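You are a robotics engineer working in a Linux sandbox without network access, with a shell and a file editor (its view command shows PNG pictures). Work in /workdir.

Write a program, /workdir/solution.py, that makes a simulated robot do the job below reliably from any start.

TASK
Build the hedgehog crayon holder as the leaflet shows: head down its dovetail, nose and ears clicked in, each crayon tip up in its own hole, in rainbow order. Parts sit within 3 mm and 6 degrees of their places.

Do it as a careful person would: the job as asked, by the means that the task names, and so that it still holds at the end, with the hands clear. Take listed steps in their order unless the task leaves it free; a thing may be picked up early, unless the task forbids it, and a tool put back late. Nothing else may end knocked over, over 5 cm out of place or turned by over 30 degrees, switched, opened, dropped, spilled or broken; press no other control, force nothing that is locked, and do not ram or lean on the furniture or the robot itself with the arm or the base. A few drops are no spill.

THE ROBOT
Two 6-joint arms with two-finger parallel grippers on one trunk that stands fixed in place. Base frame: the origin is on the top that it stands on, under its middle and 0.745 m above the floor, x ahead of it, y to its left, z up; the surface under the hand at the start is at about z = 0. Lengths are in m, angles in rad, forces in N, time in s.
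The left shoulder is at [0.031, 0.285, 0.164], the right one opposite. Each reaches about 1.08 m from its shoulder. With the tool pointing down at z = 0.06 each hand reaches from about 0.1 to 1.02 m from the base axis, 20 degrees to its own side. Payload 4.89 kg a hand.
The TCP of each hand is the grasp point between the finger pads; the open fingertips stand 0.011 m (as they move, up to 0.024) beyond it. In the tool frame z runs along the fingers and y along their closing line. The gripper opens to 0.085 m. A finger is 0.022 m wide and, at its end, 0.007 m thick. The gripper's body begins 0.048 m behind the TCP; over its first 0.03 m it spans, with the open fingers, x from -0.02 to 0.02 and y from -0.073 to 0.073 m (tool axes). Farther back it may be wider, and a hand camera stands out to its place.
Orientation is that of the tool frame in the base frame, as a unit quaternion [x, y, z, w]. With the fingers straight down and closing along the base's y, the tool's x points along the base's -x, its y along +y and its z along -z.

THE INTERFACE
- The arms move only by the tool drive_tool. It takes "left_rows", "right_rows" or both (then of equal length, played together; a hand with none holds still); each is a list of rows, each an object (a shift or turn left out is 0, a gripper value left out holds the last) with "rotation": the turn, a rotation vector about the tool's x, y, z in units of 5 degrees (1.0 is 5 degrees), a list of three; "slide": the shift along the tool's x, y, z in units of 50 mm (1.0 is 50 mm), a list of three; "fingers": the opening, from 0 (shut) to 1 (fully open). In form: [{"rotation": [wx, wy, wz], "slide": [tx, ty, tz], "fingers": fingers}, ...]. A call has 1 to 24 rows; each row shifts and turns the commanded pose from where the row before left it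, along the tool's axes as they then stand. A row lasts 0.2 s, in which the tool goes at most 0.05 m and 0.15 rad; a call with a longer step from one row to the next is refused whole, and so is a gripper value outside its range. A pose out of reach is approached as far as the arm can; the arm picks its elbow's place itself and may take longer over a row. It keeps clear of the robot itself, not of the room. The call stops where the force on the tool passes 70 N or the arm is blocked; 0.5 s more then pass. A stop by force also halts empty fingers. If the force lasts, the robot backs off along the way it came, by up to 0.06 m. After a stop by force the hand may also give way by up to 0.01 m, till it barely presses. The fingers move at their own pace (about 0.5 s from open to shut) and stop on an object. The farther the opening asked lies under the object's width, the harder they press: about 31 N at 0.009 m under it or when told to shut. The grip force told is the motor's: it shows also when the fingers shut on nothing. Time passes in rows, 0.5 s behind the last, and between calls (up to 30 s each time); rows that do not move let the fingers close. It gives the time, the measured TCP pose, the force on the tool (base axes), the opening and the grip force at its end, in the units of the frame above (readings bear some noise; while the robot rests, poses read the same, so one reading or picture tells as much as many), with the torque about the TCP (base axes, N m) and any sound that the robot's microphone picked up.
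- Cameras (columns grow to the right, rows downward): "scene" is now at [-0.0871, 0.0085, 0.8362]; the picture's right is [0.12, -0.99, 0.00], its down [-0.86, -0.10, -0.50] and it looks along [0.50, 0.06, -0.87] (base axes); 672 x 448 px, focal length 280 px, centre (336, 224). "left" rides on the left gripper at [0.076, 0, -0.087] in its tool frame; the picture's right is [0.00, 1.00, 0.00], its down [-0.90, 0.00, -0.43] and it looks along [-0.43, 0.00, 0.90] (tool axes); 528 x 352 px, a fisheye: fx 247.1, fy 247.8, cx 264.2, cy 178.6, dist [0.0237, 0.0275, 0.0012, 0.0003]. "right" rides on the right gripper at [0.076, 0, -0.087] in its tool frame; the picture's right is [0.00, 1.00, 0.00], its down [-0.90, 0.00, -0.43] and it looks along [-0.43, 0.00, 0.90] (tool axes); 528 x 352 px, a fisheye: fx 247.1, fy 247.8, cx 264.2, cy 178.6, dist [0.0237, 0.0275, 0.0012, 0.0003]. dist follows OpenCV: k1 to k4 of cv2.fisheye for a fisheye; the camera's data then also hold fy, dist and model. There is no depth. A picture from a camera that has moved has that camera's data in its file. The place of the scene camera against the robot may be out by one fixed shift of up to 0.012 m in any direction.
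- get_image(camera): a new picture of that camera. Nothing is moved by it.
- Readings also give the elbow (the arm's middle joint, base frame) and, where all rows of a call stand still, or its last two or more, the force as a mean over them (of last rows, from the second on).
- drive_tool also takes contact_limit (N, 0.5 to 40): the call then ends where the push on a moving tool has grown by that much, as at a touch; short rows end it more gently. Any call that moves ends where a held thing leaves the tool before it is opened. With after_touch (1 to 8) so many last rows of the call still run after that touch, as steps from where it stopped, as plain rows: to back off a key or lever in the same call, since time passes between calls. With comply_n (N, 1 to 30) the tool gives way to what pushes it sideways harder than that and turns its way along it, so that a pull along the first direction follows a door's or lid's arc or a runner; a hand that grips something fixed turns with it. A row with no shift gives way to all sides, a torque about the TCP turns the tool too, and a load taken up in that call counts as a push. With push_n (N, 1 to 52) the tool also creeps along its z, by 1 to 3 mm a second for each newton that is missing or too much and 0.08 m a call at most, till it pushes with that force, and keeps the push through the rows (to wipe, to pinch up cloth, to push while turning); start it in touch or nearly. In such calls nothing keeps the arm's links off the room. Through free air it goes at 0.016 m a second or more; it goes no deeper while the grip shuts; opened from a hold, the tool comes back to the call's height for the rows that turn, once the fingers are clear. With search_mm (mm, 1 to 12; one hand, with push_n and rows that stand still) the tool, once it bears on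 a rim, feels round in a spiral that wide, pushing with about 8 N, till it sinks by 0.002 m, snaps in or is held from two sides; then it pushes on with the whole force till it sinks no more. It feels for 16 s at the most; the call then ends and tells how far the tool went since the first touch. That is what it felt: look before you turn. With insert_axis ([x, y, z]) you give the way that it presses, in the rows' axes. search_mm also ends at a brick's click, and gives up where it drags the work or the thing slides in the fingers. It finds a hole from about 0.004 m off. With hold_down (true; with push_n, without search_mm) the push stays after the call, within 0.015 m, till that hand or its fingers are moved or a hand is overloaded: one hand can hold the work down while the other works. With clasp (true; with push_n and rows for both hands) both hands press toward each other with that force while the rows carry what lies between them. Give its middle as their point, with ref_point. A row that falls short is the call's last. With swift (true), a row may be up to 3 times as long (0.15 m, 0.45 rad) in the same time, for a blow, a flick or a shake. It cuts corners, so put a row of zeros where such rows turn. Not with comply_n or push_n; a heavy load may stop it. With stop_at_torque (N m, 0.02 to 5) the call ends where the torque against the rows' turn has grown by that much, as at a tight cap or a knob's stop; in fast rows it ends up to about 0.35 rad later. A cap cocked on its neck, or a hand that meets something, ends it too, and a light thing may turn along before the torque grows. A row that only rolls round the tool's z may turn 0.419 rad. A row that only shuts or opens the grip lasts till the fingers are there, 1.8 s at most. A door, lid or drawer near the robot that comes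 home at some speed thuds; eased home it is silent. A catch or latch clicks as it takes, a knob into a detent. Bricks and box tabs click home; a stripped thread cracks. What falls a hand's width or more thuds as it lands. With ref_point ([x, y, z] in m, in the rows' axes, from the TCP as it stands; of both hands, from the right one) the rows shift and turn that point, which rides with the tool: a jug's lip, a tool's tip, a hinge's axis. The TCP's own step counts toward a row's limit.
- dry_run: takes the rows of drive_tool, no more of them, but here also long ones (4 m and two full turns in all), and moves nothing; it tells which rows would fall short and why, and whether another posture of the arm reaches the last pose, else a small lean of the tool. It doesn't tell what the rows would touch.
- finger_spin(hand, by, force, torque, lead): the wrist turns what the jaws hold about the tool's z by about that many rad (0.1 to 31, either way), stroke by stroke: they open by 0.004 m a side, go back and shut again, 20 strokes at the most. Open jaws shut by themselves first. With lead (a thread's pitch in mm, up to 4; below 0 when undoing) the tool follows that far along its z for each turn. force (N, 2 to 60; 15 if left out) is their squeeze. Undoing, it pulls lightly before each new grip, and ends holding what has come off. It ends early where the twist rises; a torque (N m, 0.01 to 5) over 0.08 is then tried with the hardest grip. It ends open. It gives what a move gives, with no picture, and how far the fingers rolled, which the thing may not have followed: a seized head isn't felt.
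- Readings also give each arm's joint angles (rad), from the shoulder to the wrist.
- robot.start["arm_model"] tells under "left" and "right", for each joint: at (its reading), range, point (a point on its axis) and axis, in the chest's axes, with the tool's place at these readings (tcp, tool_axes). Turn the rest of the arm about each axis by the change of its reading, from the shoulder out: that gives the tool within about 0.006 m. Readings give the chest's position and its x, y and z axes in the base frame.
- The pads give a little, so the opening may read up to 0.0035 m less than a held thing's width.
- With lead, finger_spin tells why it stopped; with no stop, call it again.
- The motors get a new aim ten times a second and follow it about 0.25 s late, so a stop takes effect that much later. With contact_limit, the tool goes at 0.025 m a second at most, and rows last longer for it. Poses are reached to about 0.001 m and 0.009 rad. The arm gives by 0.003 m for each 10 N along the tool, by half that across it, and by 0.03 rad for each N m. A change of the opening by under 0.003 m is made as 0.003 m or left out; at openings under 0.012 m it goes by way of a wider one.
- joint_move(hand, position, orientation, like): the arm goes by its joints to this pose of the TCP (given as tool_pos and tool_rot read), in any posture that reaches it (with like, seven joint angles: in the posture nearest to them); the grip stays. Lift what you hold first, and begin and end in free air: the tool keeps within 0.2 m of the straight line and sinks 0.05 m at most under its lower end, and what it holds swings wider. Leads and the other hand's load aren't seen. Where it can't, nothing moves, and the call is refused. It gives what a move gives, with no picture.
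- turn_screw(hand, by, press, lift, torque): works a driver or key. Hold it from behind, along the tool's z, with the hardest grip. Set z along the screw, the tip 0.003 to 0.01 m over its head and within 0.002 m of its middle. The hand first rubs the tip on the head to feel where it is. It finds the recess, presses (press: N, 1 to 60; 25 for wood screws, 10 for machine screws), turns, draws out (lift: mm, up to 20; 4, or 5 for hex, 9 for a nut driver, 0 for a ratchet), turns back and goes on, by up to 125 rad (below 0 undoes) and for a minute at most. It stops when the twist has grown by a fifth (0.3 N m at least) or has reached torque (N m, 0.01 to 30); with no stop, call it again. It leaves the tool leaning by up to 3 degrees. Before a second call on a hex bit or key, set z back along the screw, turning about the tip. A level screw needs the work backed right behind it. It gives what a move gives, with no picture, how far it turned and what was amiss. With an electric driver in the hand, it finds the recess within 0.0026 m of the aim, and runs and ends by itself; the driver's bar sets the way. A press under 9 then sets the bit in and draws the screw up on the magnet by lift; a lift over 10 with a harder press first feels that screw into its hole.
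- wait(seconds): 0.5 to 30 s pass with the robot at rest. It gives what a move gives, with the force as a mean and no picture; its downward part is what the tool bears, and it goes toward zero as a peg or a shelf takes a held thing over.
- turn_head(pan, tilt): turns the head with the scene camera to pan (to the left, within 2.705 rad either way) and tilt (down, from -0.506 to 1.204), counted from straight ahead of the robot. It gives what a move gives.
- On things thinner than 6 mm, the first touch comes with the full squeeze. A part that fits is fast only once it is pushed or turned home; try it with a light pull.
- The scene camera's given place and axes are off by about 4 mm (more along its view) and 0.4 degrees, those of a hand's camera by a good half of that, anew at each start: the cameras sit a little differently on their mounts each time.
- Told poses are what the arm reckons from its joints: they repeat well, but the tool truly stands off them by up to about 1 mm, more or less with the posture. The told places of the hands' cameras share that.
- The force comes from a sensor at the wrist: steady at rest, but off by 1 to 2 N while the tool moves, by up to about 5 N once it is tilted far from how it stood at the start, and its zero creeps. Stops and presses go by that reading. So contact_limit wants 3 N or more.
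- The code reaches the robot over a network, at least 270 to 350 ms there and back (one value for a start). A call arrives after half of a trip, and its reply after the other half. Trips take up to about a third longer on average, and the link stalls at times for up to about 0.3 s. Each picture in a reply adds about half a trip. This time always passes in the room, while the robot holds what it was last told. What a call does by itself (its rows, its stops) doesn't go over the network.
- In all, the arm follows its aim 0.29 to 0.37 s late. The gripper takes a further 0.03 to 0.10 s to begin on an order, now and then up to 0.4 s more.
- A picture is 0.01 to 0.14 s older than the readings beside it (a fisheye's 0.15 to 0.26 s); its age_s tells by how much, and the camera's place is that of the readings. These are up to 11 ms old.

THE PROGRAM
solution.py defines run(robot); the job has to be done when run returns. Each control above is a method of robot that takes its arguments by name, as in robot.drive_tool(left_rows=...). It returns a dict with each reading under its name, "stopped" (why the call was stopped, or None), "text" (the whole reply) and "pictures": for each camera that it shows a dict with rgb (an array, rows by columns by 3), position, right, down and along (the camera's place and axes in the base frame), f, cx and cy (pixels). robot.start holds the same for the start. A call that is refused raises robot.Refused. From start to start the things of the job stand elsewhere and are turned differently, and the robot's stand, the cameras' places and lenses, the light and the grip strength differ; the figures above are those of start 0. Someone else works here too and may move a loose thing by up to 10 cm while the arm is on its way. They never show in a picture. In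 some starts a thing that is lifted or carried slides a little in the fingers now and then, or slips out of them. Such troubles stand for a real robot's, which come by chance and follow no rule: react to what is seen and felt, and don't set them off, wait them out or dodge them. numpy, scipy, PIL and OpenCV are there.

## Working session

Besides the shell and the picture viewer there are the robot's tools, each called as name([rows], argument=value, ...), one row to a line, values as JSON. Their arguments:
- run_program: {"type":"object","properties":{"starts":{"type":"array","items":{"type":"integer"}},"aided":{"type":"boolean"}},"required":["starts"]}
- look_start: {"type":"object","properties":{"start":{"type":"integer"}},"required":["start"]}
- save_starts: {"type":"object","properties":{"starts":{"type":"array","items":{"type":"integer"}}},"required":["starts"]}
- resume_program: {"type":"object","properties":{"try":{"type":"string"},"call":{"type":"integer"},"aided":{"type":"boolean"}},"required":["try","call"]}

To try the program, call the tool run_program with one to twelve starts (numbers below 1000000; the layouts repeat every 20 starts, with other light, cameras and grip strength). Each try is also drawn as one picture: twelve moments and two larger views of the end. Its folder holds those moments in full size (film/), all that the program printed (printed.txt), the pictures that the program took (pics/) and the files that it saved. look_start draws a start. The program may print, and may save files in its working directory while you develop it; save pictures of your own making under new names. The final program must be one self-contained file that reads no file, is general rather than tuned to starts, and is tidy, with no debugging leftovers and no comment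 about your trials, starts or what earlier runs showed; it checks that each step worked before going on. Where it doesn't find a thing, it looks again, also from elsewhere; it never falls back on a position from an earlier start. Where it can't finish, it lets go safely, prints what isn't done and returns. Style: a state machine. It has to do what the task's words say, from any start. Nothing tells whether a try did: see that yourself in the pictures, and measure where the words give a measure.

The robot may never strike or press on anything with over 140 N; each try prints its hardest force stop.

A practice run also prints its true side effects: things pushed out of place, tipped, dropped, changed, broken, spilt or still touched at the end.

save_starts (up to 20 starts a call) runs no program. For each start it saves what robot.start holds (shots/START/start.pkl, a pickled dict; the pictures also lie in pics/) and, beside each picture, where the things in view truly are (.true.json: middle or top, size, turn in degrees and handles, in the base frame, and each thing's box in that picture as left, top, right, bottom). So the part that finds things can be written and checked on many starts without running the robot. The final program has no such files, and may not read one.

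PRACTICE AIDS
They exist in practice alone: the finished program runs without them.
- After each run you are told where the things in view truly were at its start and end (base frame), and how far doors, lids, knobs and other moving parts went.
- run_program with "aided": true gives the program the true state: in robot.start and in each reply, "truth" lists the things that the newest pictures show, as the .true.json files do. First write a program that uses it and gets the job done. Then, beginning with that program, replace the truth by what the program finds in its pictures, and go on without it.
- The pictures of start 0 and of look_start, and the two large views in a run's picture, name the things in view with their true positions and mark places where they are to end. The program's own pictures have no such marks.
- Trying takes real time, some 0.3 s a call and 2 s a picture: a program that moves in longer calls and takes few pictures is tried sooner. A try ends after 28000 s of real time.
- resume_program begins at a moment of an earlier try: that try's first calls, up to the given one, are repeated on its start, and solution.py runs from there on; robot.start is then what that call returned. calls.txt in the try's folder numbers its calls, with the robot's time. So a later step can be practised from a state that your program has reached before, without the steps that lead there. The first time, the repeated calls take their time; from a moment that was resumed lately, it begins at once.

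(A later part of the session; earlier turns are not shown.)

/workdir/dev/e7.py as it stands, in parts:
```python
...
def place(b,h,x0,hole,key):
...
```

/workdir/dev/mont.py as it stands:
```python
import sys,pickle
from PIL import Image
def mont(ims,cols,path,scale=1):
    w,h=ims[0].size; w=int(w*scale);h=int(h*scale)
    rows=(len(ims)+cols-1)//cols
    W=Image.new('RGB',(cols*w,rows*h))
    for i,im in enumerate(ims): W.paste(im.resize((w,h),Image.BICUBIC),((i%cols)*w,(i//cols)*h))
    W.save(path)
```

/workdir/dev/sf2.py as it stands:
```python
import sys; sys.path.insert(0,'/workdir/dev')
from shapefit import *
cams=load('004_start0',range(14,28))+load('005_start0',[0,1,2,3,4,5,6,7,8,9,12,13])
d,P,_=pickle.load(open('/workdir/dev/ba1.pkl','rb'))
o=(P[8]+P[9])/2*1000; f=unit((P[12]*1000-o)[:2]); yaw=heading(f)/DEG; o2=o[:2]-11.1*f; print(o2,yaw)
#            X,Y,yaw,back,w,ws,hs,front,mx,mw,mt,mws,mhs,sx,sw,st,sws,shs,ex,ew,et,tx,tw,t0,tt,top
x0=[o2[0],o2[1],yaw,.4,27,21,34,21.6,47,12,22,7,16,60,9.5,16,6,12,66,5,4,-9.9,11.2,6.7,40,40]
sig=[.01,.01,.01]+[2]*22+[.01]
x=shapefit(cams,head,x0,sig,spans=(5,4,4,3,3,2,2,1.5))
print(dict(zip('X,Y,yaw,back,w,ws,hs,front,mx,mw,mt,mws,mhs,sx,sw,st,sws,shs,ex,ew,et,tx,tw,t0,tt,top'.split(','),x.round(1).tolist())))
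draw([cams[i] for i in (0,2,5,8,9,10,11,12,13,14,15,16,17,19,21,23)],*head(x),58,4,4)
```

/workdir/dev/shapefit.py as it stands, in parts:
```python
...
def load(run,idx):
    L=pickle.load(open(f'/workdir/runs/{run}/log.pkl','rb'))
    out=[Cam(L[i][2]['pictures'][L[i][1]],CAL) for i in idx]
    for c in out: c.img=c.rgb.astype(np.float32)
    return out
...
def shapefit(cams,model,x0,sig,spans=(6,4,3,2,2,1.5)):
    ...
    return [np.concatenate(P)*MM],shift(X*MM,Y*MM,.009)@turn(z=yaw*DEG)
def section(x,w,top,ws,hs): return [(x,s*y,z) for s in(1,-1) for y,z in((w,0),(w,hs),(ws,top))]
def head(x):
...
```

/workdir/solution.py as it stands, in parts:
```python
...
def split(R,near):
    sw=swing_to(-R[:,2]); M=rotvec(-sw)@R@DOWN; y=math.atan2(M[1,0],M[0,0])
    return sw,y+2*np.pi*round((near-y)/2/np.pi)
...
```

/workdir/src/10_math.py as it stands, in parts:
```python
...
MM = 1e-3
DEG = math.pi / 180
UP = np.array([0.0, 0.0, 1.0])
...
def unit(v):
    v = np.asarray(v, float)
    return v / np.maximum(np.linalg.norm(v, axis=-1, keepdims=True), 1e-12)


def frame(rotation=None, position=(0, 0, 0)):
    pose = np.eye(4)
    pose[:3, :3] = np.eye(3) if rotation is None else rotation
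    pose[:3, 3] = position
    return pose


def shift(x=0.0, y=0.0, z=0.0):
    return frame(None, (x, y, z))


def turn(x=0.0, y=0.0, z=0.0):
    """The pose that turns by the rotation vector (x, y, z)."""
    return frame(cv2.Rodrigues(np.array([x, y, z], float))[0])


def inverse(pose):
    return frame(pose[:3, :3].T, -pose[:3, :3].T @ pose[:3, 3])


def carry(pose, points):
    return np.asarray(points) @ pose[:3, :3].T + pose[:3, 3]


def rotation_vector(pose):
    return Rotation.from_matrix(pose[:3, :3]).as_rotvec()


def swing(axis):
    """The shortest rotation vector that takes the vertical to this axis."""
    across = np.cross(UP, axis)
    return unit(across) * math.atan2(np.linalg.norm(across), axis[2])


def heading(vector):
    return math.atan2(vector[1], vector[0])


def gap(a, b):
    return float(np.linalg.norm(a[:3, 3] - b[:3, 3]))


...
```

View /workdir/v/a.png

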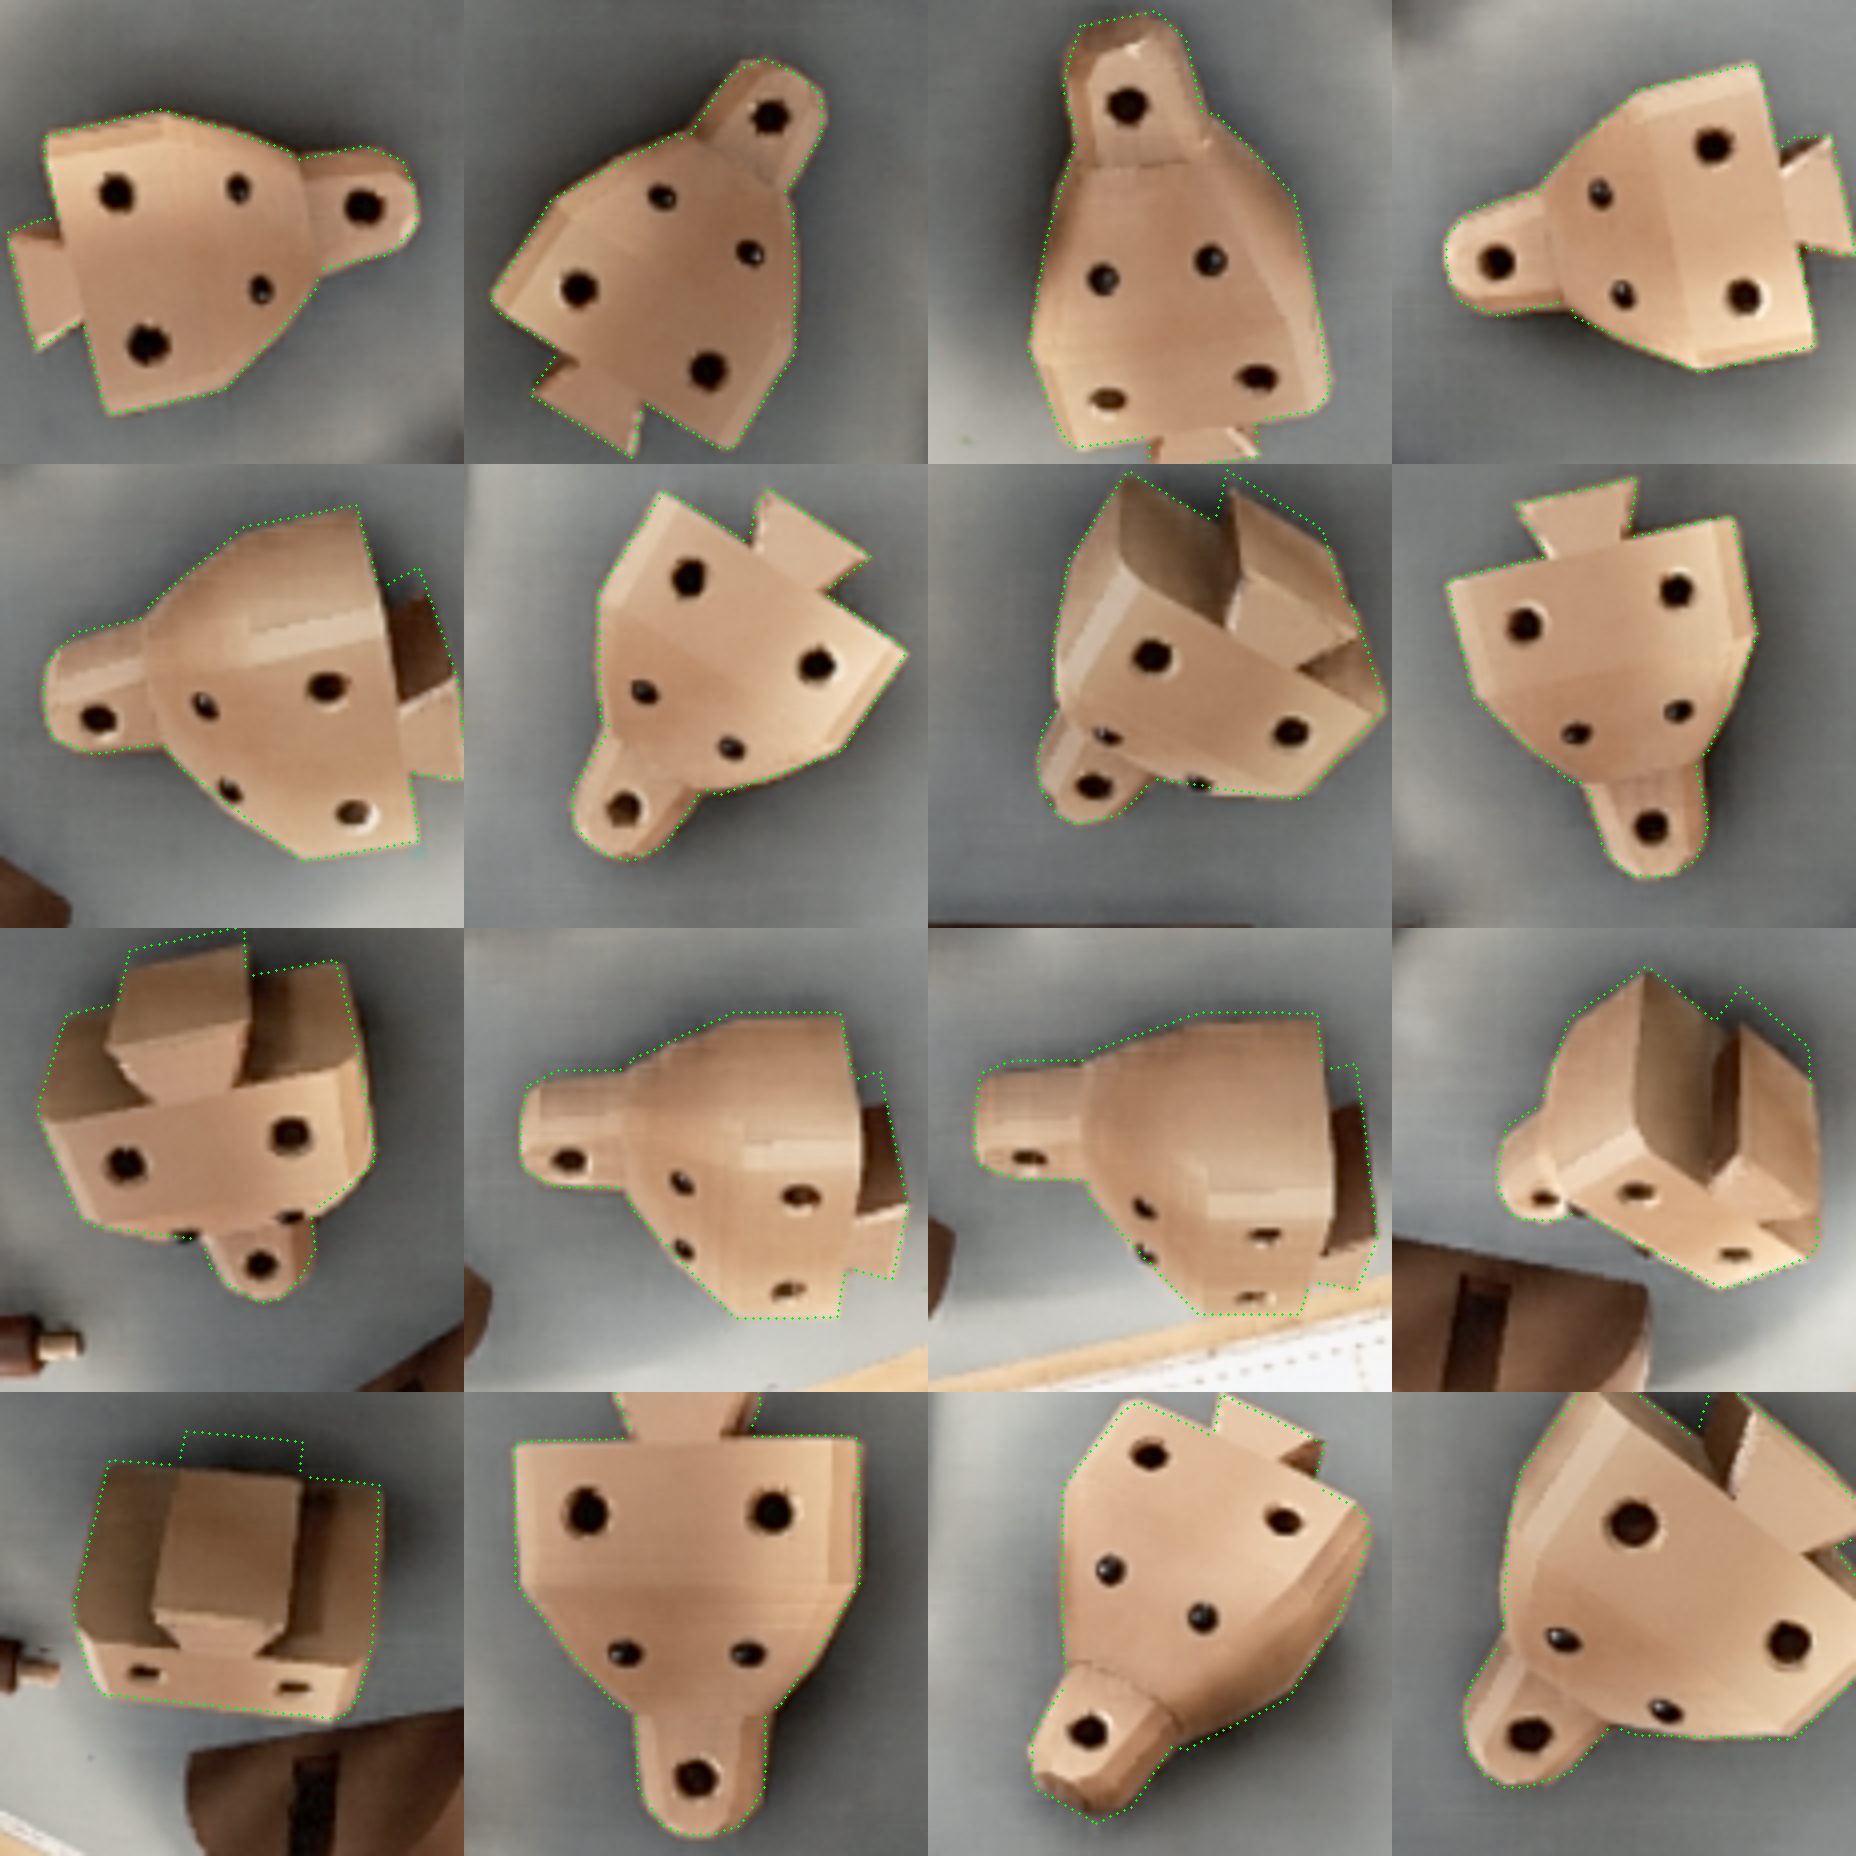

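```bash
cd /workdir; python3 - <<'EOF'
s=open('dev/shapefit.py').read()
a=s.index('def section'); b=s.index('def box')
s=s[:a]+'''def section(x,w,top,ws,hs,ch): return [(x,s*y,z) for s in(1,-1) for y,z in((w-ch,0),(w,2*ch),(w,hs),(ws,top))]
def head(x):
    X,Y,yaw,back,w,ws,hs,front,mx,mw,mt,mws,mhs,sx,sw,st,sws,shs,ex,ew,et,tx,tw,t0,tt,tb,ch,top=x
    block=section(back,w,top,ws,hs,ch)+section(front,w,top,ws,hs,ch)
    muzzle=section(mx,mw,mt,mws,mhs,ch)
    snout=section(mx-5,sw,st,sws,shs,ch)+section(sx,sw,st,sws,shs,ch)+section(ex,ew,st-3,et,shs-2,ch)
    tenon=[(a,s*b,z) for a,b in((back,t0),(tx,tw)) for s in(1,-1) for z in(tb,tt)]
    return [np.array(l)*MM for l in(block+muzzle,snout,tenon)],shift(X*MM,Y*MM,.009)@turn(z=yaw*DEG)
'''+s[b:]
open('dev/shapefit.py','w').write(s)
s=open('dev/sf2.py').read()
s=s.replace("6.7,40,40]","6.7,40,7,2,40]").replace("[2]*22","[2]*24").replace("tt,top'","tt,tb,ch,top'")
open('dev/sf2.py','w').write(s)
EOF
python3 dev/sf2.py | tail -1
cat > src/15_kit.py <<'EOF'


# ---------------------------------------------------------------- the kit's shapes

class Shape:
    """Convex lumps and dark spots (x, y, z, normal, radius), given in millimetres.

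    A spot with a zero normal is a ball.
    """

    def __init__(self, lumps, spots=(), spacing=3.0):
        self.lumps = [np.asarray(lump, float) * MM for lump in lumps]
        self.spots = [(np.array(s[:3]) * MM, unit(s[3:6]), s[6] * MM) for s in spots]
        self.skin = np.concatenate([surface(lump, spacing * MM) for lump in self.lumps])


def surface(corners, spacing):
    """Points about this far apart all over a convex lump."""
    points = [corners]
    for a, b, c in corners[ConvexHull(corners).simplices]:
        n = math.ceil(np.linalg.norm([b - a, c - a, c - b], axis=1).max() / spacing * 1.5)
        u, v = np.mgrid[:n + 1, :n + 1].reshape(2, -1, 1) / n
        points.append((a + u * (b - a) + v * (c - a))[(u + v)[:, 0] < 1.001])
    points = np.concatenate(points)
    return points[np.unique(np.round(points / spacing), axis=0, return_index=True)[1]]


def block(x, y, z):
    return np.array(list(itertools.product(x, y, z)), float)


def lathe(*profile):
    """A body of revolution about z from (height, radius) pairs."""
    around = np.arange(32) * math.pi / 16
    return [(r * math.cos(a), r * math.sin(a), z) for z, r in profile for a in around]


def mirrored(points):
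    return [(x, side * y, z) for x, y, z in points for side in (1, -1)]


def dome():
    """The hedgehog's body: an ellipsoid, cut flat underneath and in front."""
    points = []
    for t in np.linspace(math.acos(51.5 / 90), math.pi - 0.02, 36):
        s = math.sin(t)
        low = -math.asin(min(1.0, 10 / (48 * s)))
        points += [(90 * math.cos(t) - 51.5, 56 * s * math.cos(u), 10 + 48 * s * math.sin(u))
                   for u in np.linspace(low, math.pi - low, 36)]
    return points


# Body and head share one frame: on the board, under the mouth of the dovetail,
# x towards the snout and y to the hedgehog's left.
# Crayon holes from head to tail: x, y and z of the rim, and the lean towards the tail.
CRAYON_HOLES = [(-30.4, 18.65, 53.0, -9.0), (-60.4, 18.7, 54.2, 1.3),
                (-89.4, 17.7, 50.2, 12.0), (-116.3, 15.7, 39.9, 23.8)]
HOLE_SPLAY = 14 * DEG
HOLE_DEPTH = 22 * MM
# The leaflet's order: colour, side of the hedgehog, hole.
CRAYON_PLAN = [("pink", -1, 3), ("purple", -1, 2), ("blue", -1, 1), ("teal", -1, 0),
               ("green", 1, 3), ("yellow", 1, 2), ("orange", 1, 1), ("red", 1, 0)]
PEG_HOLES = {"nose": (56.5, 0.0, 16.1), "right ear": (11.1, -13.65, 40.0),
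             "left ear": (11.1, 13.65, 40.0)}
STEM_LENGTH = 10.5 * MM
KNOB_LENGTH = 15.5 * MM
KNOB_RADIUS = 7.2 * MM
CRAYON_LENGTH = 88 * MM
CRAYON_RADIUS = 7 * MM
BOARD_TOP = 9 * MM
BOARD_HALF = np.array([155, 370]) * MM
RACK_TOP = 16 * MM
RACK_HOLES = [(x * MM, y * MM) for x in (65, -35) for y in (-156, -202, -248, -294)]
LEAFLET_SLOPE = 55 * DEG

BODY = Shape([dome()], [
    (x, side * y, z, (x + 51.5) / 90 ** 2, side * y / 56 ** 2, (z - 10) / 48 ** 2, 7.6)
    for _, side, hole in CRAYON_PLAN for x, y, z, _ in [CRAYON_HOLES[hole]]], spacing=4)
HEAD = Shape(
    [mirrored([(x, y, z) for x in (0.2, 21.8) for y, z in ((25, 0), (27, 5), (27, 35), (23, 40))]
              + [(44, 12, 0), (44, 14, 5), (44, 14, 17), (44, 4, 23.5)]),
     mirrored([(x, y, z) for x in (39, 60) for y, z in ((9.5, 0), (11.4, 4), (11.4, 11), (7.5, 16))]
              + [(66.5, 5, 0), (66.5, 7, 4), (66.5, 7, 9), (66.5, 3, 13.5)]),
     mirrored([(x, y, z) for x, y in ((0.2, 6.9), (-9.9, 11)) for z in (7, 40)])],
    [(*hole, 0, 0, 1, 3.5) for hole in PEG_HOLES.values()]
    + [(32.5, side * 9.55, 32.7, 0, 0, 0, 2.6) for side in (1, -1)])
# A peg's frame is at its shoulder with z towards the knob; a crayon's at its foot.
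PEG = Shape([lathe((0, 6.7), (0.6, 7.2), (9.5, 7.2), (12, 6.5), (14, 4.8), (15.2, 2.6), (15.5, 0.5)),
             lathe((-10.5, 2.6), (-9.8, 3.3), (0, 3.3))], spacing=2)
CRAYON = Shape([lathe((0, 6.5), (0.6, 7), (73, 7)), lathe((73, 5.8), (88, 1.8))])
RACKS = Shape([block((x - 13, x + 13), (-310, -140), (0, 16)) for x in (65, -35)]
              + [block((-40, -20), (141, 259), (0, 12))])
LEAFLET = Shape([[(x, y, z) for y in (-550, 550)
                  for x, z in ((0, 0), (20, 0), (265 / math.tan(LEAFLET_SLOPE), 265))]], spacing=10)
EOF
cat > src/20_view.py <<'EOF'


# ---------------------------------------------------------------- the gripper's shape

WRIST_TO_TCP = 0.242
FINGER_HALF = 11 * MM
FULL_OPENING = 85 * MM


def fingertip(width):
    """How far the fingertips stand beyond the TCP at this opening."""
    return math.sqrt(57.5 ** 2 - (width / MM / 2 - 5.6) ** 2) * MM - 33 * MM


def gripper_boxes(width):
    """Rows of (low corner, high corner, room wanted) for the half of the hand at y > 0."""
    w, tip = width / MM / 2, fingertip(width) / MM
    return np.array([
        (-11, w, tip - 19, 11, w + 7.5, tip, 0),
        (-11, w, tip - 38, 11, w + 13, tip - 19, 1),
        (-14, w, tip - 58, 14, w + 32, tip - 38, 2),
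        (-20, 0, -100, 20, max(62, w + 31), -44, 4),
        (-42, 0, -150, 42, 42, -65, 6),
        (0, 0, -135, 100, 25, -72, 8)]) * MM


# ---------------------------------------------------------------- pictures

class View:
    """A picture from a hand camera; `mount` corrects the camera's told place."""

    def __init__(self, picture, mount, tool, width):
        self.image = picture["rgb"].astype(np.float32)
        u, _, vt = np.linalg.svd(np.array([picture[k] for k in ("right", "down", "along")]).T)
        self.told = frame(u @ vt, picture["position"])
        self.focal = np.array([picture["f"], picture["fy"]])
        self.centre = np.array([picture["cx"], picture["cy"]])
        self.lens = np.r_[np.asarray(picture["dist"], float)[::-1], 1.0]
        self.tool = tool
        self.remount(mount)
        self.free = self.outside_of_hand(width)

    def remount(self, mount):
        self.pose = self.told @ shift(*mount[:3]) @ turn(*mount[3:])
        self.eye = self.pose[:3, 3]

    def project(self, points):
        local = (np.asarray(points) - self.eye) @ self.pose[:3, :3]
        radius = np.hypot(local[..., 0], local[..., 1]) + 1e-12
        off_axis = np.minimum(np.arctan2(radius, local[..., 2]), 1.6)
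        bent = off_axis * np.polyval(self.lens, off_axis ** 2)
        return local[..., :2] * (bent / radius)[..., None] * self.focal + self.centre

    def colours(self, pixels):
        pixels = np.asarray(pixels, np.float32)
        return cv2.remap(self.image, pixels.reshape(len(pixels), -1, 2), None, cv2.INTER_CUBIC,
                         borderMode=cv2.BORDER_REPLICATE).reshape(*pixels.shape[:-1], 3)

    def outside_of_hand(self, width):
        free = np.zeros(self.image.shape[:2], np.uint8)
        cv2.circle(free, tuple(self.centre.astype(int).tolist()), 278, 1, -1)
        for box in gripper_boxes(width)[:4]:
            for side in (1, -1):
                corners = block(*(np.linspace(a, b, 4) for a, b in zip(box[:3], box[3:6])))
                self.paint(free, carry(self.tool, corners * (1, side, 1)), 0)
        return cv2.erode(free, np.ones((3, 3), np.uint8), iterations=2,
                         borderType=cv2.BORDER_CONSTANT, borderValue=0)

    def paint(self, mask, points, value):
        cv2.fillConvexPoly(mask, cv2.convexHull(np.round(self.project(points)).astype(np.int32)), value)

    def mask(self, hiding=()):
        """Where neither the hand nor one of these things is in the way."""
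        free = np.ones_like(self.free)
        for thing in hiding:
            for lump in thing.shape.lumps:
                self.paint(free, carry(thing.pose, lump), 0)
        return cv2.erode(free, np.ones((3, 3), np.uint8)) & self.free


def inside(mask, pixels):
    column = np.clip(np.round(pixels[..., 0]).astype(int), 0, mask.shape[1] - 1)
    row = np.clip(np.round(pixels[..., 1]).astype(int), 0, mask.shape[0] - 1)
    return mask[row, column] > 0
EOF
cat > src/40_arm.py <<'EOF'


# ---------------------------------------------------------------- the arms

class Trouble(Exception):
    """A step went wrong in a way that a fresh look and another try may mend."""


class Thing:
    """A shape with its believed pose; `pose` is None while it is not found."""

    def __init__(self, name, shape, pose=None):
        self.name, self.shape, self.pose = name, shape, pose


class Room:
    """What a hand must keep clear of: the given things, the board and the table."""

    def __init__(self, things, board):
        skins = [carry(t.pose, t.shape.skin) for t in things if t.pose is not None]
        self.points = np.concatenate(skins + [np.full((1, 3), 9.0)])
        self.tree = cKDTree(self.points)
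        self.board = board

    def floor(self, points):
        if self.board is None:
            return np.full(np.shape(points)[:-1], BOARD_TOP)
        local = carry(inverse(self.board), points)[..., :2]
        return BOARD_TOP * np.all(np.abs(local) < BOARD_HALF + 2 * MM, axis=-1)

    def distance(self, points):
        return float(self.tree.query(points, distance_upper_bound=0.12)[0].min())

    def around_hand(self, tool, width):
        """The hand's least spare room towards things, and towards the floor."""
        boxes = gripper_boxes(width)
        near = self.points[self.tree.query_ball_point(carry(tool, (0.02, 0, -0.06)), 0.16)]
        local = carry(inverse(tool), near)
        local[:, 1] = np.abs(local[:, 1])
        beyond = np.maximum(boxes[:, None, :3] - local, local - boxes[:, None, 3:6])
        spare = np.linalg.norm(np.maximum(beyond, 0), axis=-1) + np.minimum(beyond.max(axis=-1), 0)
        corners = carry(tool, [block((b[0], b[3]), (-b[4], b[4]), (b[2], b[5])) for b in boxes])
        height = corners[..., 2] - self.floor(corners) - boxes[:, 6:]
        return float((spare - boxes[:, 6:]).min(initial=0.1)), float(height.min())


class Arm:
    """One arm with its hand and camera."""

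    LINK_ROOM = 0.06
    ROLL_LIMIT = 2.98

    def __init__(self, robot, name):
        self.robot, self.name = robot, name
        self.reply = robot.start
        self.aim = self.pose
        self.mount = np.zeros(6)
        self.load = None
        self.grasp = None
        model = robot.start["arm_model"][name]
        joints = np.array(model["point"]) + robot.start["chest position"]
        self.base = joints[0]
        self.shoulder_offset, self.forearm_offset, self.wrist_offset = (
            (joints[i] - self.base) @ unit(model["axis"][1]) for i in (1, 4, 5))
        self.upper_arm, self.forearm = 0.425, 0.392
        self.side = math.copysign(1.0, self.base[1])

    def read(self, key):
        return self.reply[f"{self.name}_{key}"]

    @property
    def pose(self):
        return frame(Rotation.from_quat(self.read("tool_rot")).as_matrix(), self.read("tool_pos"))

    @property
    def width(self):
        return min(self.read("width"), FULL_OPENING)

    # -- kinematics

    def wrist(self, position, along):
        """The wrist's centre, the axis of the elbow and the axis of the fifth joint."""
        centre = position - WRIST_TO_TCP * along
        out = centre - self.base
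        bearing = heading(out) - math.asin(np.clip(self.wrist_offset / np.hypot(*out[:2]), -1, 1))
        hinge = np.array([-math.sin(bearing), math.cos(bearing), 0.0])
        return centre, hinge, unit(np.cross(along, hinge))

    def roll(self, tool):
        fifth = self.wrist(tool[:3, 3], tool[:3, 2])[2]
        return math.atan2(fifth @ tool[:3, 1], -fifth @ tool[:3, 0])

    def rolled(self, position, along, roll):
        fifth = self.wrist(position, along)[2]
        x = np.cross(along, fifth) * -math.sin(roll) - fifth * math.cos(roll)
        return frame(np.c_[x, np.cross(along, x), along], position)

    def links(self, tool):
        """Points along the forearm and the wrist, or None if the pose is out of reach."""
        centre, hinge, fifth = self.wrist(tool[:3, 3], tool[:3, 2])
        knee = centre - 0.1 * fifth
        end = knee + (self.forearm_offset - self.wrist_offset) * hinge
        start = self.base + self.forearm_offset * hinge
        outward = np.cross(hinge, UP)
        reach = np.linalg.norm(end - start)
        if (not 0.22 < reach < 0.79 or (end - start) @ outward < 0.12
                or (centre - start) @ outward < 0.19 or abs(self.roll(tool)) > self.ROLL_LIMIT):
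            return None
        lift = math.acos((reach ** 2 + self.upper_arm ** 2 - self.forearm ** 2)
                         / (2 * reach * self.upper_arm))
        elbow = start + self.upper_arm * carry(turn(*(-lift * hinge)), unit(end - start))
        chain = [(elbow, end), (end - 0.02 * unit(knee - end), knee),
                 (knee - 0.015 * fifth, centre + 0.015 * fifth),
                 (centre - 0.025 * tool[:3, 2], centre + 0.08 * tool[:3, 2])]
        return np.concatenate([np.linspace(a, b, 8) for a, b in chain])

    def fits(self, tool, room):
        """Whether the arm reaches this pose with its links clear."""
        links = self.links(tool)
        return (links is not None and links[:, 2].min() > self.LINK_ROOM + BOARD_TOP
                and room.distance(links) > self.LINK_ROOM)

    def spare(self, tool, room, width):
        """The least spare room of the hand and its load on the way through the air."""
        spare = min(room.around_hand(tool, width))
        if self.load:
            skin = carry(tool @ self.grasp, self.load.shape.skin)
            spare = min(spare, room.distance(skin), skin[:, 2].min() - BOARD_TOP)
        return spare

    def line(self, start, goal):
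        """Poses from start to goal that never wind the wrist through its stop."""
        ends = [np.r_[t[:3, 3], swing(-t[:3, 2]), self.roll(t)] for t in (start, goal)]
        change = ends[1] - ends[0]
        count = math.ceil(max(gap(start, goal) / 0.02, np.linalg.norm(change[3:]) / 0.1, 1))
        return [self.rolled(x[:3], -turn(*x[3:6])[:3, 2], x[6])
                for x in np.linspace(ends[0], ends[1], count + 1)[1:]]

    def route(self, goal, room, width, margin):
        """The lowest way up, across and down that keeps the margin, or None."""
        start = self.aim
        least = [min(margin, self.spare(t, room, width) - 1.5 * MM) for t in (start, goal)]
        for height in np.arange(max(start[2, 3], goal[2, 3]), 0.45, 0.015):
            over = [shift(z=height - t[2, 3]) @ t for t in (start, goal)]
            across = self.line(*over)
            if all(self.spare(t, room, width) >= margin and self.fits(t, room) for t in across):
                up, down = self.line(start, over[0]), self.line(over[1], goal)
                if all(self.spare(t, room, width) >= limit
                       for leg, limit in zip((up, down), least) for t in leg):
                    return [up, across, down]
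        return None

    # -- motion

    def drive(self, rows, **options):
        """Plays rows; tells whether they ended at a touch."""
        for first in range(0, len(rows), 24):
            self.reply = self.robot.drive_tool(**{f"{self.name}_rows": rows[first:first + 24]}, **options)
            stopped = self.reply["stopped"]
            if stopped:
                self.aim = self.pose
                if "as was asked" in stopped:
                    return True
                raise Trouble(f"the {self.name} hand was stopped: {stopped}")
        return False

    def follow(self, poses, step=0.04, rest=1, opening=None, **options):
        """Moves through the poses, one row or more for each."""
        rows = []
        for pose in poses:
            change = inverse(self.aim) @ pose
            twist = rotation_vector(change)
            count = math.ceil(max(gap(self.aim, pose) / step, np.linalg.norm(twist) / 0.14, 1e-6))
            for i in range(count):
                slide = turn(*(-twist * i / count))[:3, :3] @ change[:3, 3] / count
                rows.append({"rotation": (twist / count / (5 * DEG)).tolist(),
                             "slide": (slide / (50 * MM)).tolist()})
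            self.aim = pose
        if opening is not None:
            rows[0]["fingers"] = opening / FULL_OPENING
        if self.drive(rows + [{}] * rest, **options):
            return True
        if gap(self.aim, self.pose) > 6 * MM:
            self.aim = self.pose
            raise Trouble(f"the {self.name} hand fell short of its aim")
        return False

    def trust_readings(self, share=0.5):
        """Draws the reckoned aim towards the measured pose of the free hand."""
        error = inverse(self.aim) @ self.pose
        self.aim = self.aim @ shift(*(share * error[:3, 3])) @ turn(*(share * rotation_vector(error)))

    def travel(self, goal, room, opening=None, margin=0.02):
        """Goes to the goal through free air."""
        width = max(self.width, opening or 0)
        legs = self.route(goal, room, width, margin)
        if legs is None:
            raise Trouble(f"the {self.name} hand finds no free way")
        poses = [pose for leg in legs for pose in leg]
        self.follow(poses, rest=2, opening=opening)
        self.trust_readings()

    def set_opening(self, width):
        self.drive([{"fingers": width / FULL_OPENING}])

    def picture(self):
        picture = self.robot.get_image(camera=self.name)["pictures"][self.name]
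        return View(picture, self.mount, self.pose, self.width)


HAND_DOWN = turn(y=math.pi)
CAMERA = np.array([0.076, 0.0, -0.087])


def hand(yaw, pitch=0.0):
    """A hand pointing down, leaning back towards `yaw`, with its camera on the other side."""
    return turn(z=yaw) @ turn(y=pitch) @ HAND_DOWN


def camera_at(eye, yaw, pitch):
    attitude = hand(yaw, pitch)
    return shift(*(eye - carry(attitude, CAMERA))) @ attitude
EOF
cat > dev/collect.py <<'EOF'

import pickle
class Log:
    def __init__(s,robot): s.r=robot; s.start=robot.start; s.log=[]; s.tag=None; s.state=robot.start
    def drive_tool(s,**k):
        s.state=r=s.r.drive_tool(**k)
        for l in r['text'].split('\n'):
            if not l.startswith(('time','left_','right_','chest','head pan','left joints','right joints')): print('  >>',s.tag,l)
        return r
    def get_image(s,camera):
        r=s.r.get_image(camera=camera); s.log.append(dict(tag=s.tag,hand=camera,pic=r['pictures'][camera],truth=r.get('truth'),state={k:v for k,v in s.state.items() if k not in('pictures','truth','text')})); return r
def run(robot):
    robot=Log(robot)
    try: collect(robot)
    finally: pickle.dump(robot.log,open('log.pkl','wb'))
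def collect(robot):
    L,R=Arm(robot,'left'),Arm(robot,'right')
    room=Room([],None)
    def park(a): a.travel(shift(.40,a.side*.52,.32)@hand(0),room)
    for a in (L,R):
        a.follow([shift(z=max(0,.36-a.aim[2,3]))@a.aim]); park(a)
    robot.tag='survey'
    for a in (R,L):
        for x,y in ((.44,.33),(.44,.11),(.27,.11),(.27,.33)):
            a.travel(camera_at(np.array([x,a.side*y,.33]),0,15*DEG),room); a.picture()
        park(a)
    T={}
    for e in [robot.start]+robot.log:
        for t in e['truth']: T[(t['name'],tuple(np.round(t['centre'],2)))]=t
    T=list(T.values()); get=lambda k:[t for t in T if k in t['name']]
    c=np.array(get('pink')[0]['centre']); board=shift(c[0]-.065,c[1]+.156,.009)
    things=[Thing('racks',RACKS,board)]
    b=get('body')[0]; body=shift(*b['centre'][:2],.009)@turn(z=(b['yaw']+180)*DEG)@shift(.0705); things.append(Thing('body',BODY,body))
    h=get('head')[0]; head=shift(*h['centre'][:2],.009)@turn(z=(h['yaw']+180)*DEG)@shift(-.028); things.append(Thing('head',HEAD,head))
    things+=[Thing('c',CRAYON,shift(*t['centre'][:2],.009)) for t in get('crayon')]
    things.append(Thing('leaflet',LEAFLET,shift(board[0,3]+.19,board[1,3],0)))
    room=Room(things,board)
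    def look(a,target,yaw,pitch,dist,off=8):
        best=None
        for d in (dist,dist+.02,dist+.04,dist+.07):
            for dy in (0,.4,-.4,.8,-.8):
                ray=carry(hand(yaw+dy,pitch),(-math.sin((25.5-off)*DEG),0,math.cos((25.5-off)*DEG)))
                t=camera_at(target-d*ray,yaw+dy,pitch)
                if a.fits(t,room) and a.spare(t,room,.085)>.02:
                    a.travel(t,room); a.picture(); return
        print('no look',robot.tag)
    for a in (R,L):
        robot.tag='body'
        for yaw,pitch in ((0,-8),(90,20),(-90,20),(-150*a.side*-1,5),(40*a.side,30)):
            look(a,carry(body,(-.07,0,.05)),yaw*DEG,pitch*DEG,.16)
        if a is R:
            robot.tag='crayons'
            look(a,carry(board,(.015,-.225,.04)),0,-10*DEG,.2); look(a,carry(board,(.015,-.225,.04)),-90*DEG,15*DEG,.2)
            park(a)
    robot.tag='head'
    for yaw in (0,90): look(L,carry(head,(.025,0,.035)),yaw*DEG,17*DEG,.15)
    for t in get(' ear')+get('nose'):
        robot.tag=('peg',t['name'],t['centre'])
        for yaw,pitch in ((0,17),(-70,-8),(60,0)): look(L,np.array(t['centre']),yaw*DEG,pitch*DEG,.14)
    park(L)
EOF
cat src/10_math.py src/15_kit.py src/20_view.py src/40_arm.py dev/collect.py > solution.py
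cat > dev/t1.py <<'EOF'
import time; t=time.time()
exec(open('/workdir/solution.py').read()); print(time.time()-t,[len(s.skin) for s in (BODY,HEAD,PEG,CRAYON,RACKS,LEAFLET)])
class Rb: start=pickle.load(open('/workdir/shots/0/start.pkl','rb'))
for h in ('left','right'):
    a=Arm(Rb,h); print(a.roll(a.pose),a.read('joint angles'),a.links(a.pose)[[0,7,15]].round(3),a.read('elbow'))
    for T in (a.pose,shift(.3,.1,.1)@hand(1,.5),shift(.3,.1,.1)@hand(-2,-.5)): print(np.abs(a.rolled(T[:3,3],T[:3,2],a.roll(T))-T).max(),a.roll(T))
print(hand(0,.3).round(2))
EOF
python3 dev/t1.py
```

```text
{'X': 404.6, 'Y': 146.2, 'yaw': -122.3, 'back': 0.1, 'w': 26.7, 'ws': 23.3, 'hs': 34.4, 'front': 21.8, 'mx': 43.6, 'mw': 14.6, 'mt': 23.7, 'mws': 6.5, 'mhs': 15.6, 'sx': 59.2, 'sw': 11.8, 'st': 18.9, 'sws': 3.7, 'shs': 10.4, 'ex': 66.8, 'ew': 7.7, 'et': 3.0, 'tx': -10.0, 'tw': 11.0, 't0': 7.0, 'tt': 39.8, 'tb': 9.3, 'ch': 1.6, 'top': 40.0}
0.6924834251403809 [2873, 1748, 400, 500, 4150, 7883]
-0.20797706651383382 [0.209, 0.042, 0.0, 1.466, 1.508, 1.571, 0.208] [[0.076 0.409 0.589]
 [0.459 0.328 0.613]
 [0.432 0.204 0.613]] [0.0761, 0.4092, 0.5888]
1.1102230246251565e-16 -0.20797706651383382
2.220446049250313e-16 -1.2300524419433152
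1.1102230246251565e-16 1.765446363731474
0.07427871073530196 [0.073, -0.094, 0.0, 1.628, 1.534, 1.571, 0.073] [[ 0.019 -0.416  0.587]
 [ 0.41  -0.388  0.601]
 [ 0.401 -0.261  0.601]] [0.0192, -0.416, 0.587]
1.1102230246251565e-16 0.07427871073530196
1.1102230246251565e-16 -0.07121422789189422
2.220446049250313e-16 2.966761789749212
[[-0.96  0.   -0.3   0.  ]
 [ 0.    1.    0.    0.  ]
 [ 0.3   0.   -0.96  0.  ]
 [ 0.    0.    0.    1.  ]]
```

```bash
cd /workdir; sed -i 's/for z in (7, 40)\])\]/for z in (9.5, 40)])]/' src/15_kit.py; cat src/10_math.py src/15_kit.py src/20_view.py src/40_arm.py dev/collect.py > solution.py
```

```text
(no output)
```

run_program(starts=[9,19], aided=true)

```text
start 9: the program ran to its end; ended at 227 s after 80 calls; force stops 0; side effects: none; picture: runs/013_start9/film.png
truly, at the start (base frame, m): hedgehog head middle [0.401, 0.141, 0.029], turned -125.0 degrees; red jumbo crayon middle [0.41, -0.202, 0.053], turned -90.0 degrees; orange jumbo crayon middle [0.31, -0.248, 0.053], turned -90.0 degrees; yellow jumbo crayon middle [0.41, -0.294, 0.053], turned -90.0 degrees; green jumbo crayon middle [0.31, -0.156, 0.053], turned -90.0 degrees; teal jumbo crayon middle [0.31, -0.294, 0.053], turned -90.0 degrees; blue jumbo crayon middle [0.41, -0.248, 0.053], turned -90.0 degrees; purple jumbo crayon middle [0.31, -0.202, 0.053], turned -90.0 degrees; pink jumbo crayon middle [0.41, -0.156, 0.053], turned -90.0 degrees; hedgehog nose middle [0.328, 0.314, 0.016], turned 179.0 degrees; hedgehog ear middle [0.448, 0.033, 0.016], turned -63.0 degrees; hedgehog ear middle [0.535, 0.082, 0.011], turned -107.0 degrees; hedgehog leaflet middle [0.639, -0.03, 0.133], turned -89.0 degrees; hedgehog body middle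 [0.365, -0.029, 0.038], turned -90.0 degrees; hedgehog kit board middle [0.345, 0.0, 0.013], turned -90.0 degrees
truly, at the end (base frame, m): hedgehog head middle [0.401, 0.141, 0.029], turned -125.0 degrees; red jumbo crayon middle [0.41, -0.202, 0.053], turned -90.0 degrees; orange jumbo crayon middle [0.31, -0.248, 0.053], turned -90.0 degrees; yellow jumbo crayon middle [0.41, -0.294, 0.053], turned -90.0 degrees; green jumbo crayon middle [0.31, -0.156, 0.053], turned -90.0 degrees; teal jumbo crayon middle [0.31, -0.294, 0.053], turned -90.0 degrees; blue jumbo crayon middle [0.41, -0.248, 0.053], turned -90.0 degrees; purple jumbo crayon middle [0.31, -0.202, 0.053], turned -90.0 degrees; pink jumbo crayon middle [0.41, -0.156, 0.053], turned -90.0 degrees; hedgehog nose middle [0.328, 0.314, 0.016], turned 179.0 degrees; hedgehog ear middle [0.448, 0.033, 0.016], turned -63.0 degrees; hedgehog ear middle [0.535, 0.082, 0.011], turned -107.0 degrees
no look ('peg', 'hedgehog ear', [0.535, 0.082, 0.011])

start 19: the program ran to its end; ended at 228 s after 80 calls; force stops 0; side effects: none; picture: runs/013_start19/film.png
truly, at the start (base frame, m): hedgehog head middle [0.263, 0.014, 0.029], turned 1.0 degrees; red jumbo crayon middle [0.36, -0.302, 0.053], turned -90.0 degrees; orange jumbo crayon middle [0.26, -0.348, 0.053], turned -90.0 degrees; yellow jumbo crayon middle [0.36, -0.394, 0.053], turned -90.0 degrees; green jumbo crayon middle [0.26, -0.256, 0.053], turned -90.0 degrees; teal jumbo crayon middle [0.26, -0.394, 0.053], turned -90.0 degrees; blue jumbo crayon middle [0.36, -0.348, 0.053], turned -90.0 degrees; purple jumbo crayon middle [0.26, -0.302, 0.053], turned -90.0 degrees; pink jumbo crayon middle [0.36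, -0.256, 0.053], turned -90.0 degrees; hedgehog nose middle [0.305, 0.127, 0.016], turned -8.0 degrees; hedgehog ear middle [0.336, 0.039, 0.016], turned 119.0 degrees; hedgehog ear middle [0.418, 0.0, 0.016], turned -70.0 degrees; hedgehog leaflet middle [0.593, -0.177, 0.133], turned -91.0 degrees; hedgehog body middle [0.315, -0.129, 0.038], turned -90.0 degrees; hedgehog kit board middle [0.295, -0.1, 0.013], turned -90.0 degrees
truly, at the end (base frame, m): hedgehog head middle [0.263, 0.014, 0.029], turned 1.0 degrees; red jumbo crayon middle [0.36, -0.302, 0.053], turned -90.0 degrees; orange jumbo crayon middle [0.26, -0.348, 0.053], turned -90.0 degrees; yellow jumbo crayon middle [0.36, -0.394, 0.053], turned -90.0 degrees; green jumbo crayon middle [0.26, -0.256, 0.053], turned -90.0 degrees; teal jumbo crayon middle [0.26, -0.394, 0.053], turned -90.0 degrees; blue jumbo crayon middle [0.36, -0.348, 0.053], turned -90.0 degrees; purple jumbo crayon middle [0.26, -0.302, 0.053], turned -90.0 degrees; pink jumbo crayon middle [0.36, -0.256, 0.053], turned -90.0 degrees; hedgehog nose middle [0.305, 0.127, 0.016], turned -8.0 degrees; hedgehog ear middle [0.336, 0.039, 0.016], turned 119.0 degrees; hedgehog ear middle [0.418, 0.0, 0.016], turned -70.0 degrees
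no look crayons
```

```bash
cd /workdir; ls runs
```

```text
002_start1
003_start0
004_start0
005_start0
006_start0
007_start0
008_start0
009_start0
010_start0
011_start0
012_start0
013_start19
013_start9
```

```bash
cd /workdir; cat > dev/sh.py <<'EOF'
import sys,pickle,glob;sys.path.insert(0,'/workdir/dev')
from mont import *
run=sys.argv[1]; idx=eval(sys.argv[2]); cols=int(sys.argv[3]); crop=eval(sys.argv[4]); sc=float(sys.argv[5])
L=pickle.load(open(f'/workdir/runs/{run}/log.pkl','rb'))
if idx is None: idx=range(len(L))
mont([Image.fromarray(L[i]['pic']['rgb']).crop(crop) for i in idx],cols,'/workdir/v/a.png',sc)
print([(i,L[i]['tag'],L[i]['hand'][0]) for i in idx])
EOF
python3 dev/sh.py 013_start9 None 5 "(0,0,528,352)" 0.72; cat runs/013_start9/printed.txt; cat runs/013_start9/calls.txt | tr '\n' ';' | cut -c1-1200
```

```text
[(0, 'survey', 'r'), (1, 'survey', 'r'), (2, 'survey', 'r'), (3, 'survey', 'r'), (4, 'survey', 'l'), (5, 'survey', 'l'), (6, 'survey', 'l'), (7, 'survey', 'l'), (8, 'body', 'r'), (9, 'body', 'r'), (10, 'body', 'r'), (11, 'body', 'r'), (12, 'body', 'r'), (13, 'crayons', 'r'), (14, 'crayons', 'r'), (15, 'body', 'l'), (16, 'body', 'l'), (17, 'body', 'l'), (18, 'body', 'l'), (19, 'body', 'l'), (20, 'head', 'l'), (21, 'head', 'l'), (22, ('peg', 'hedgehog ear', [0.448, 0.033, 0.016]), 'l'), (23, ('peg', 'hedgehog ear', [0.448, 0.033, 0.016]), 'l'), (24, ('peg', 'hedgehog ear', [0.448, 0.033, 0.016]), 'l'), (25, ('peg', 'hedgehog ear', [0.535, 0.082, 0.011]), 'l'), (26, ('peg', 'hedgehog ear', [0.535, 0.082, 0.011]), 'l'), (27, ('peg', 'hedgehog nose', [0.328, 0.314, 0.016]), 'l'), (28, ('peg', 'hedgehog nose', [0.328, 0.314, 0.016]), 'l'), (29, ('peg', 'hedgehog nose', [0.328, 0.314, 0.016]), 'l')]
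no look ('peg', 'hedgehog ear', [0.535, 0.082, 0.011])
1 1.4 s drive_tool;2 7.0 s drive_tool;3 8.4 s drive_tool;4 13.6 s drive_tool;5 18.4 s drive_tool;6 18.7 s get_image;7 22.8 s drive_tool;8 23.1 s get_image;9 26.9 s drive_tool;10 27.2 s get_image;11 31.4 s drive_tool;12 31.7 s get_image;13 36.6 s drive_tool;14 41.4 s drive_tool;15 41.7 s get_image;16 45.9 s drive_tool;17 46.2 s get_image;18 50.0 s drive_tool;19 50.3 s get_image;20 54.6 s drive_tool;21 54.9 s get_image;22 59.9 s drive_tool;23 65.7 s drive_tool;24 69.5 s drive_tool;25 69.8 s get_image;26 74.7 s drive_tool;27 75.0 s get_image;28 81.0 s drive_tool;29 83.6 s drive_tool;30 83.9 s get_image;31 87.9 s drive_tool;32 88.2 s get_image;33 94.2 s drive_tool;34 95.3 s drive_tool;35 95.7 s get_image;36 100.0 s drive_tool;37 100.3 s get_image;38 104.9 s drive_tool;39 105.3 s get_image;40 111.2 s drive_tool;41 114.2 s drive_tool;42 120.0 s drive_tool;43 124.3 s drive_tool;44 124.7 s get_image;45 129.6 s drive_tool;46 129.9 s get_image;47 135.9 s drive_tool;48 138.7 s drive_tool;49 139.0 s get_image;50 145.0 s drive_tool;51 146.6 s drive_tool;52 146.9 s get_image;53 152.9 s drive_tool;54 157.9 s drive_tool;55 158.2 s get_image;56 162.0 s drive_tool;57 162.3 s get_image;58 167.3 s dri
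```

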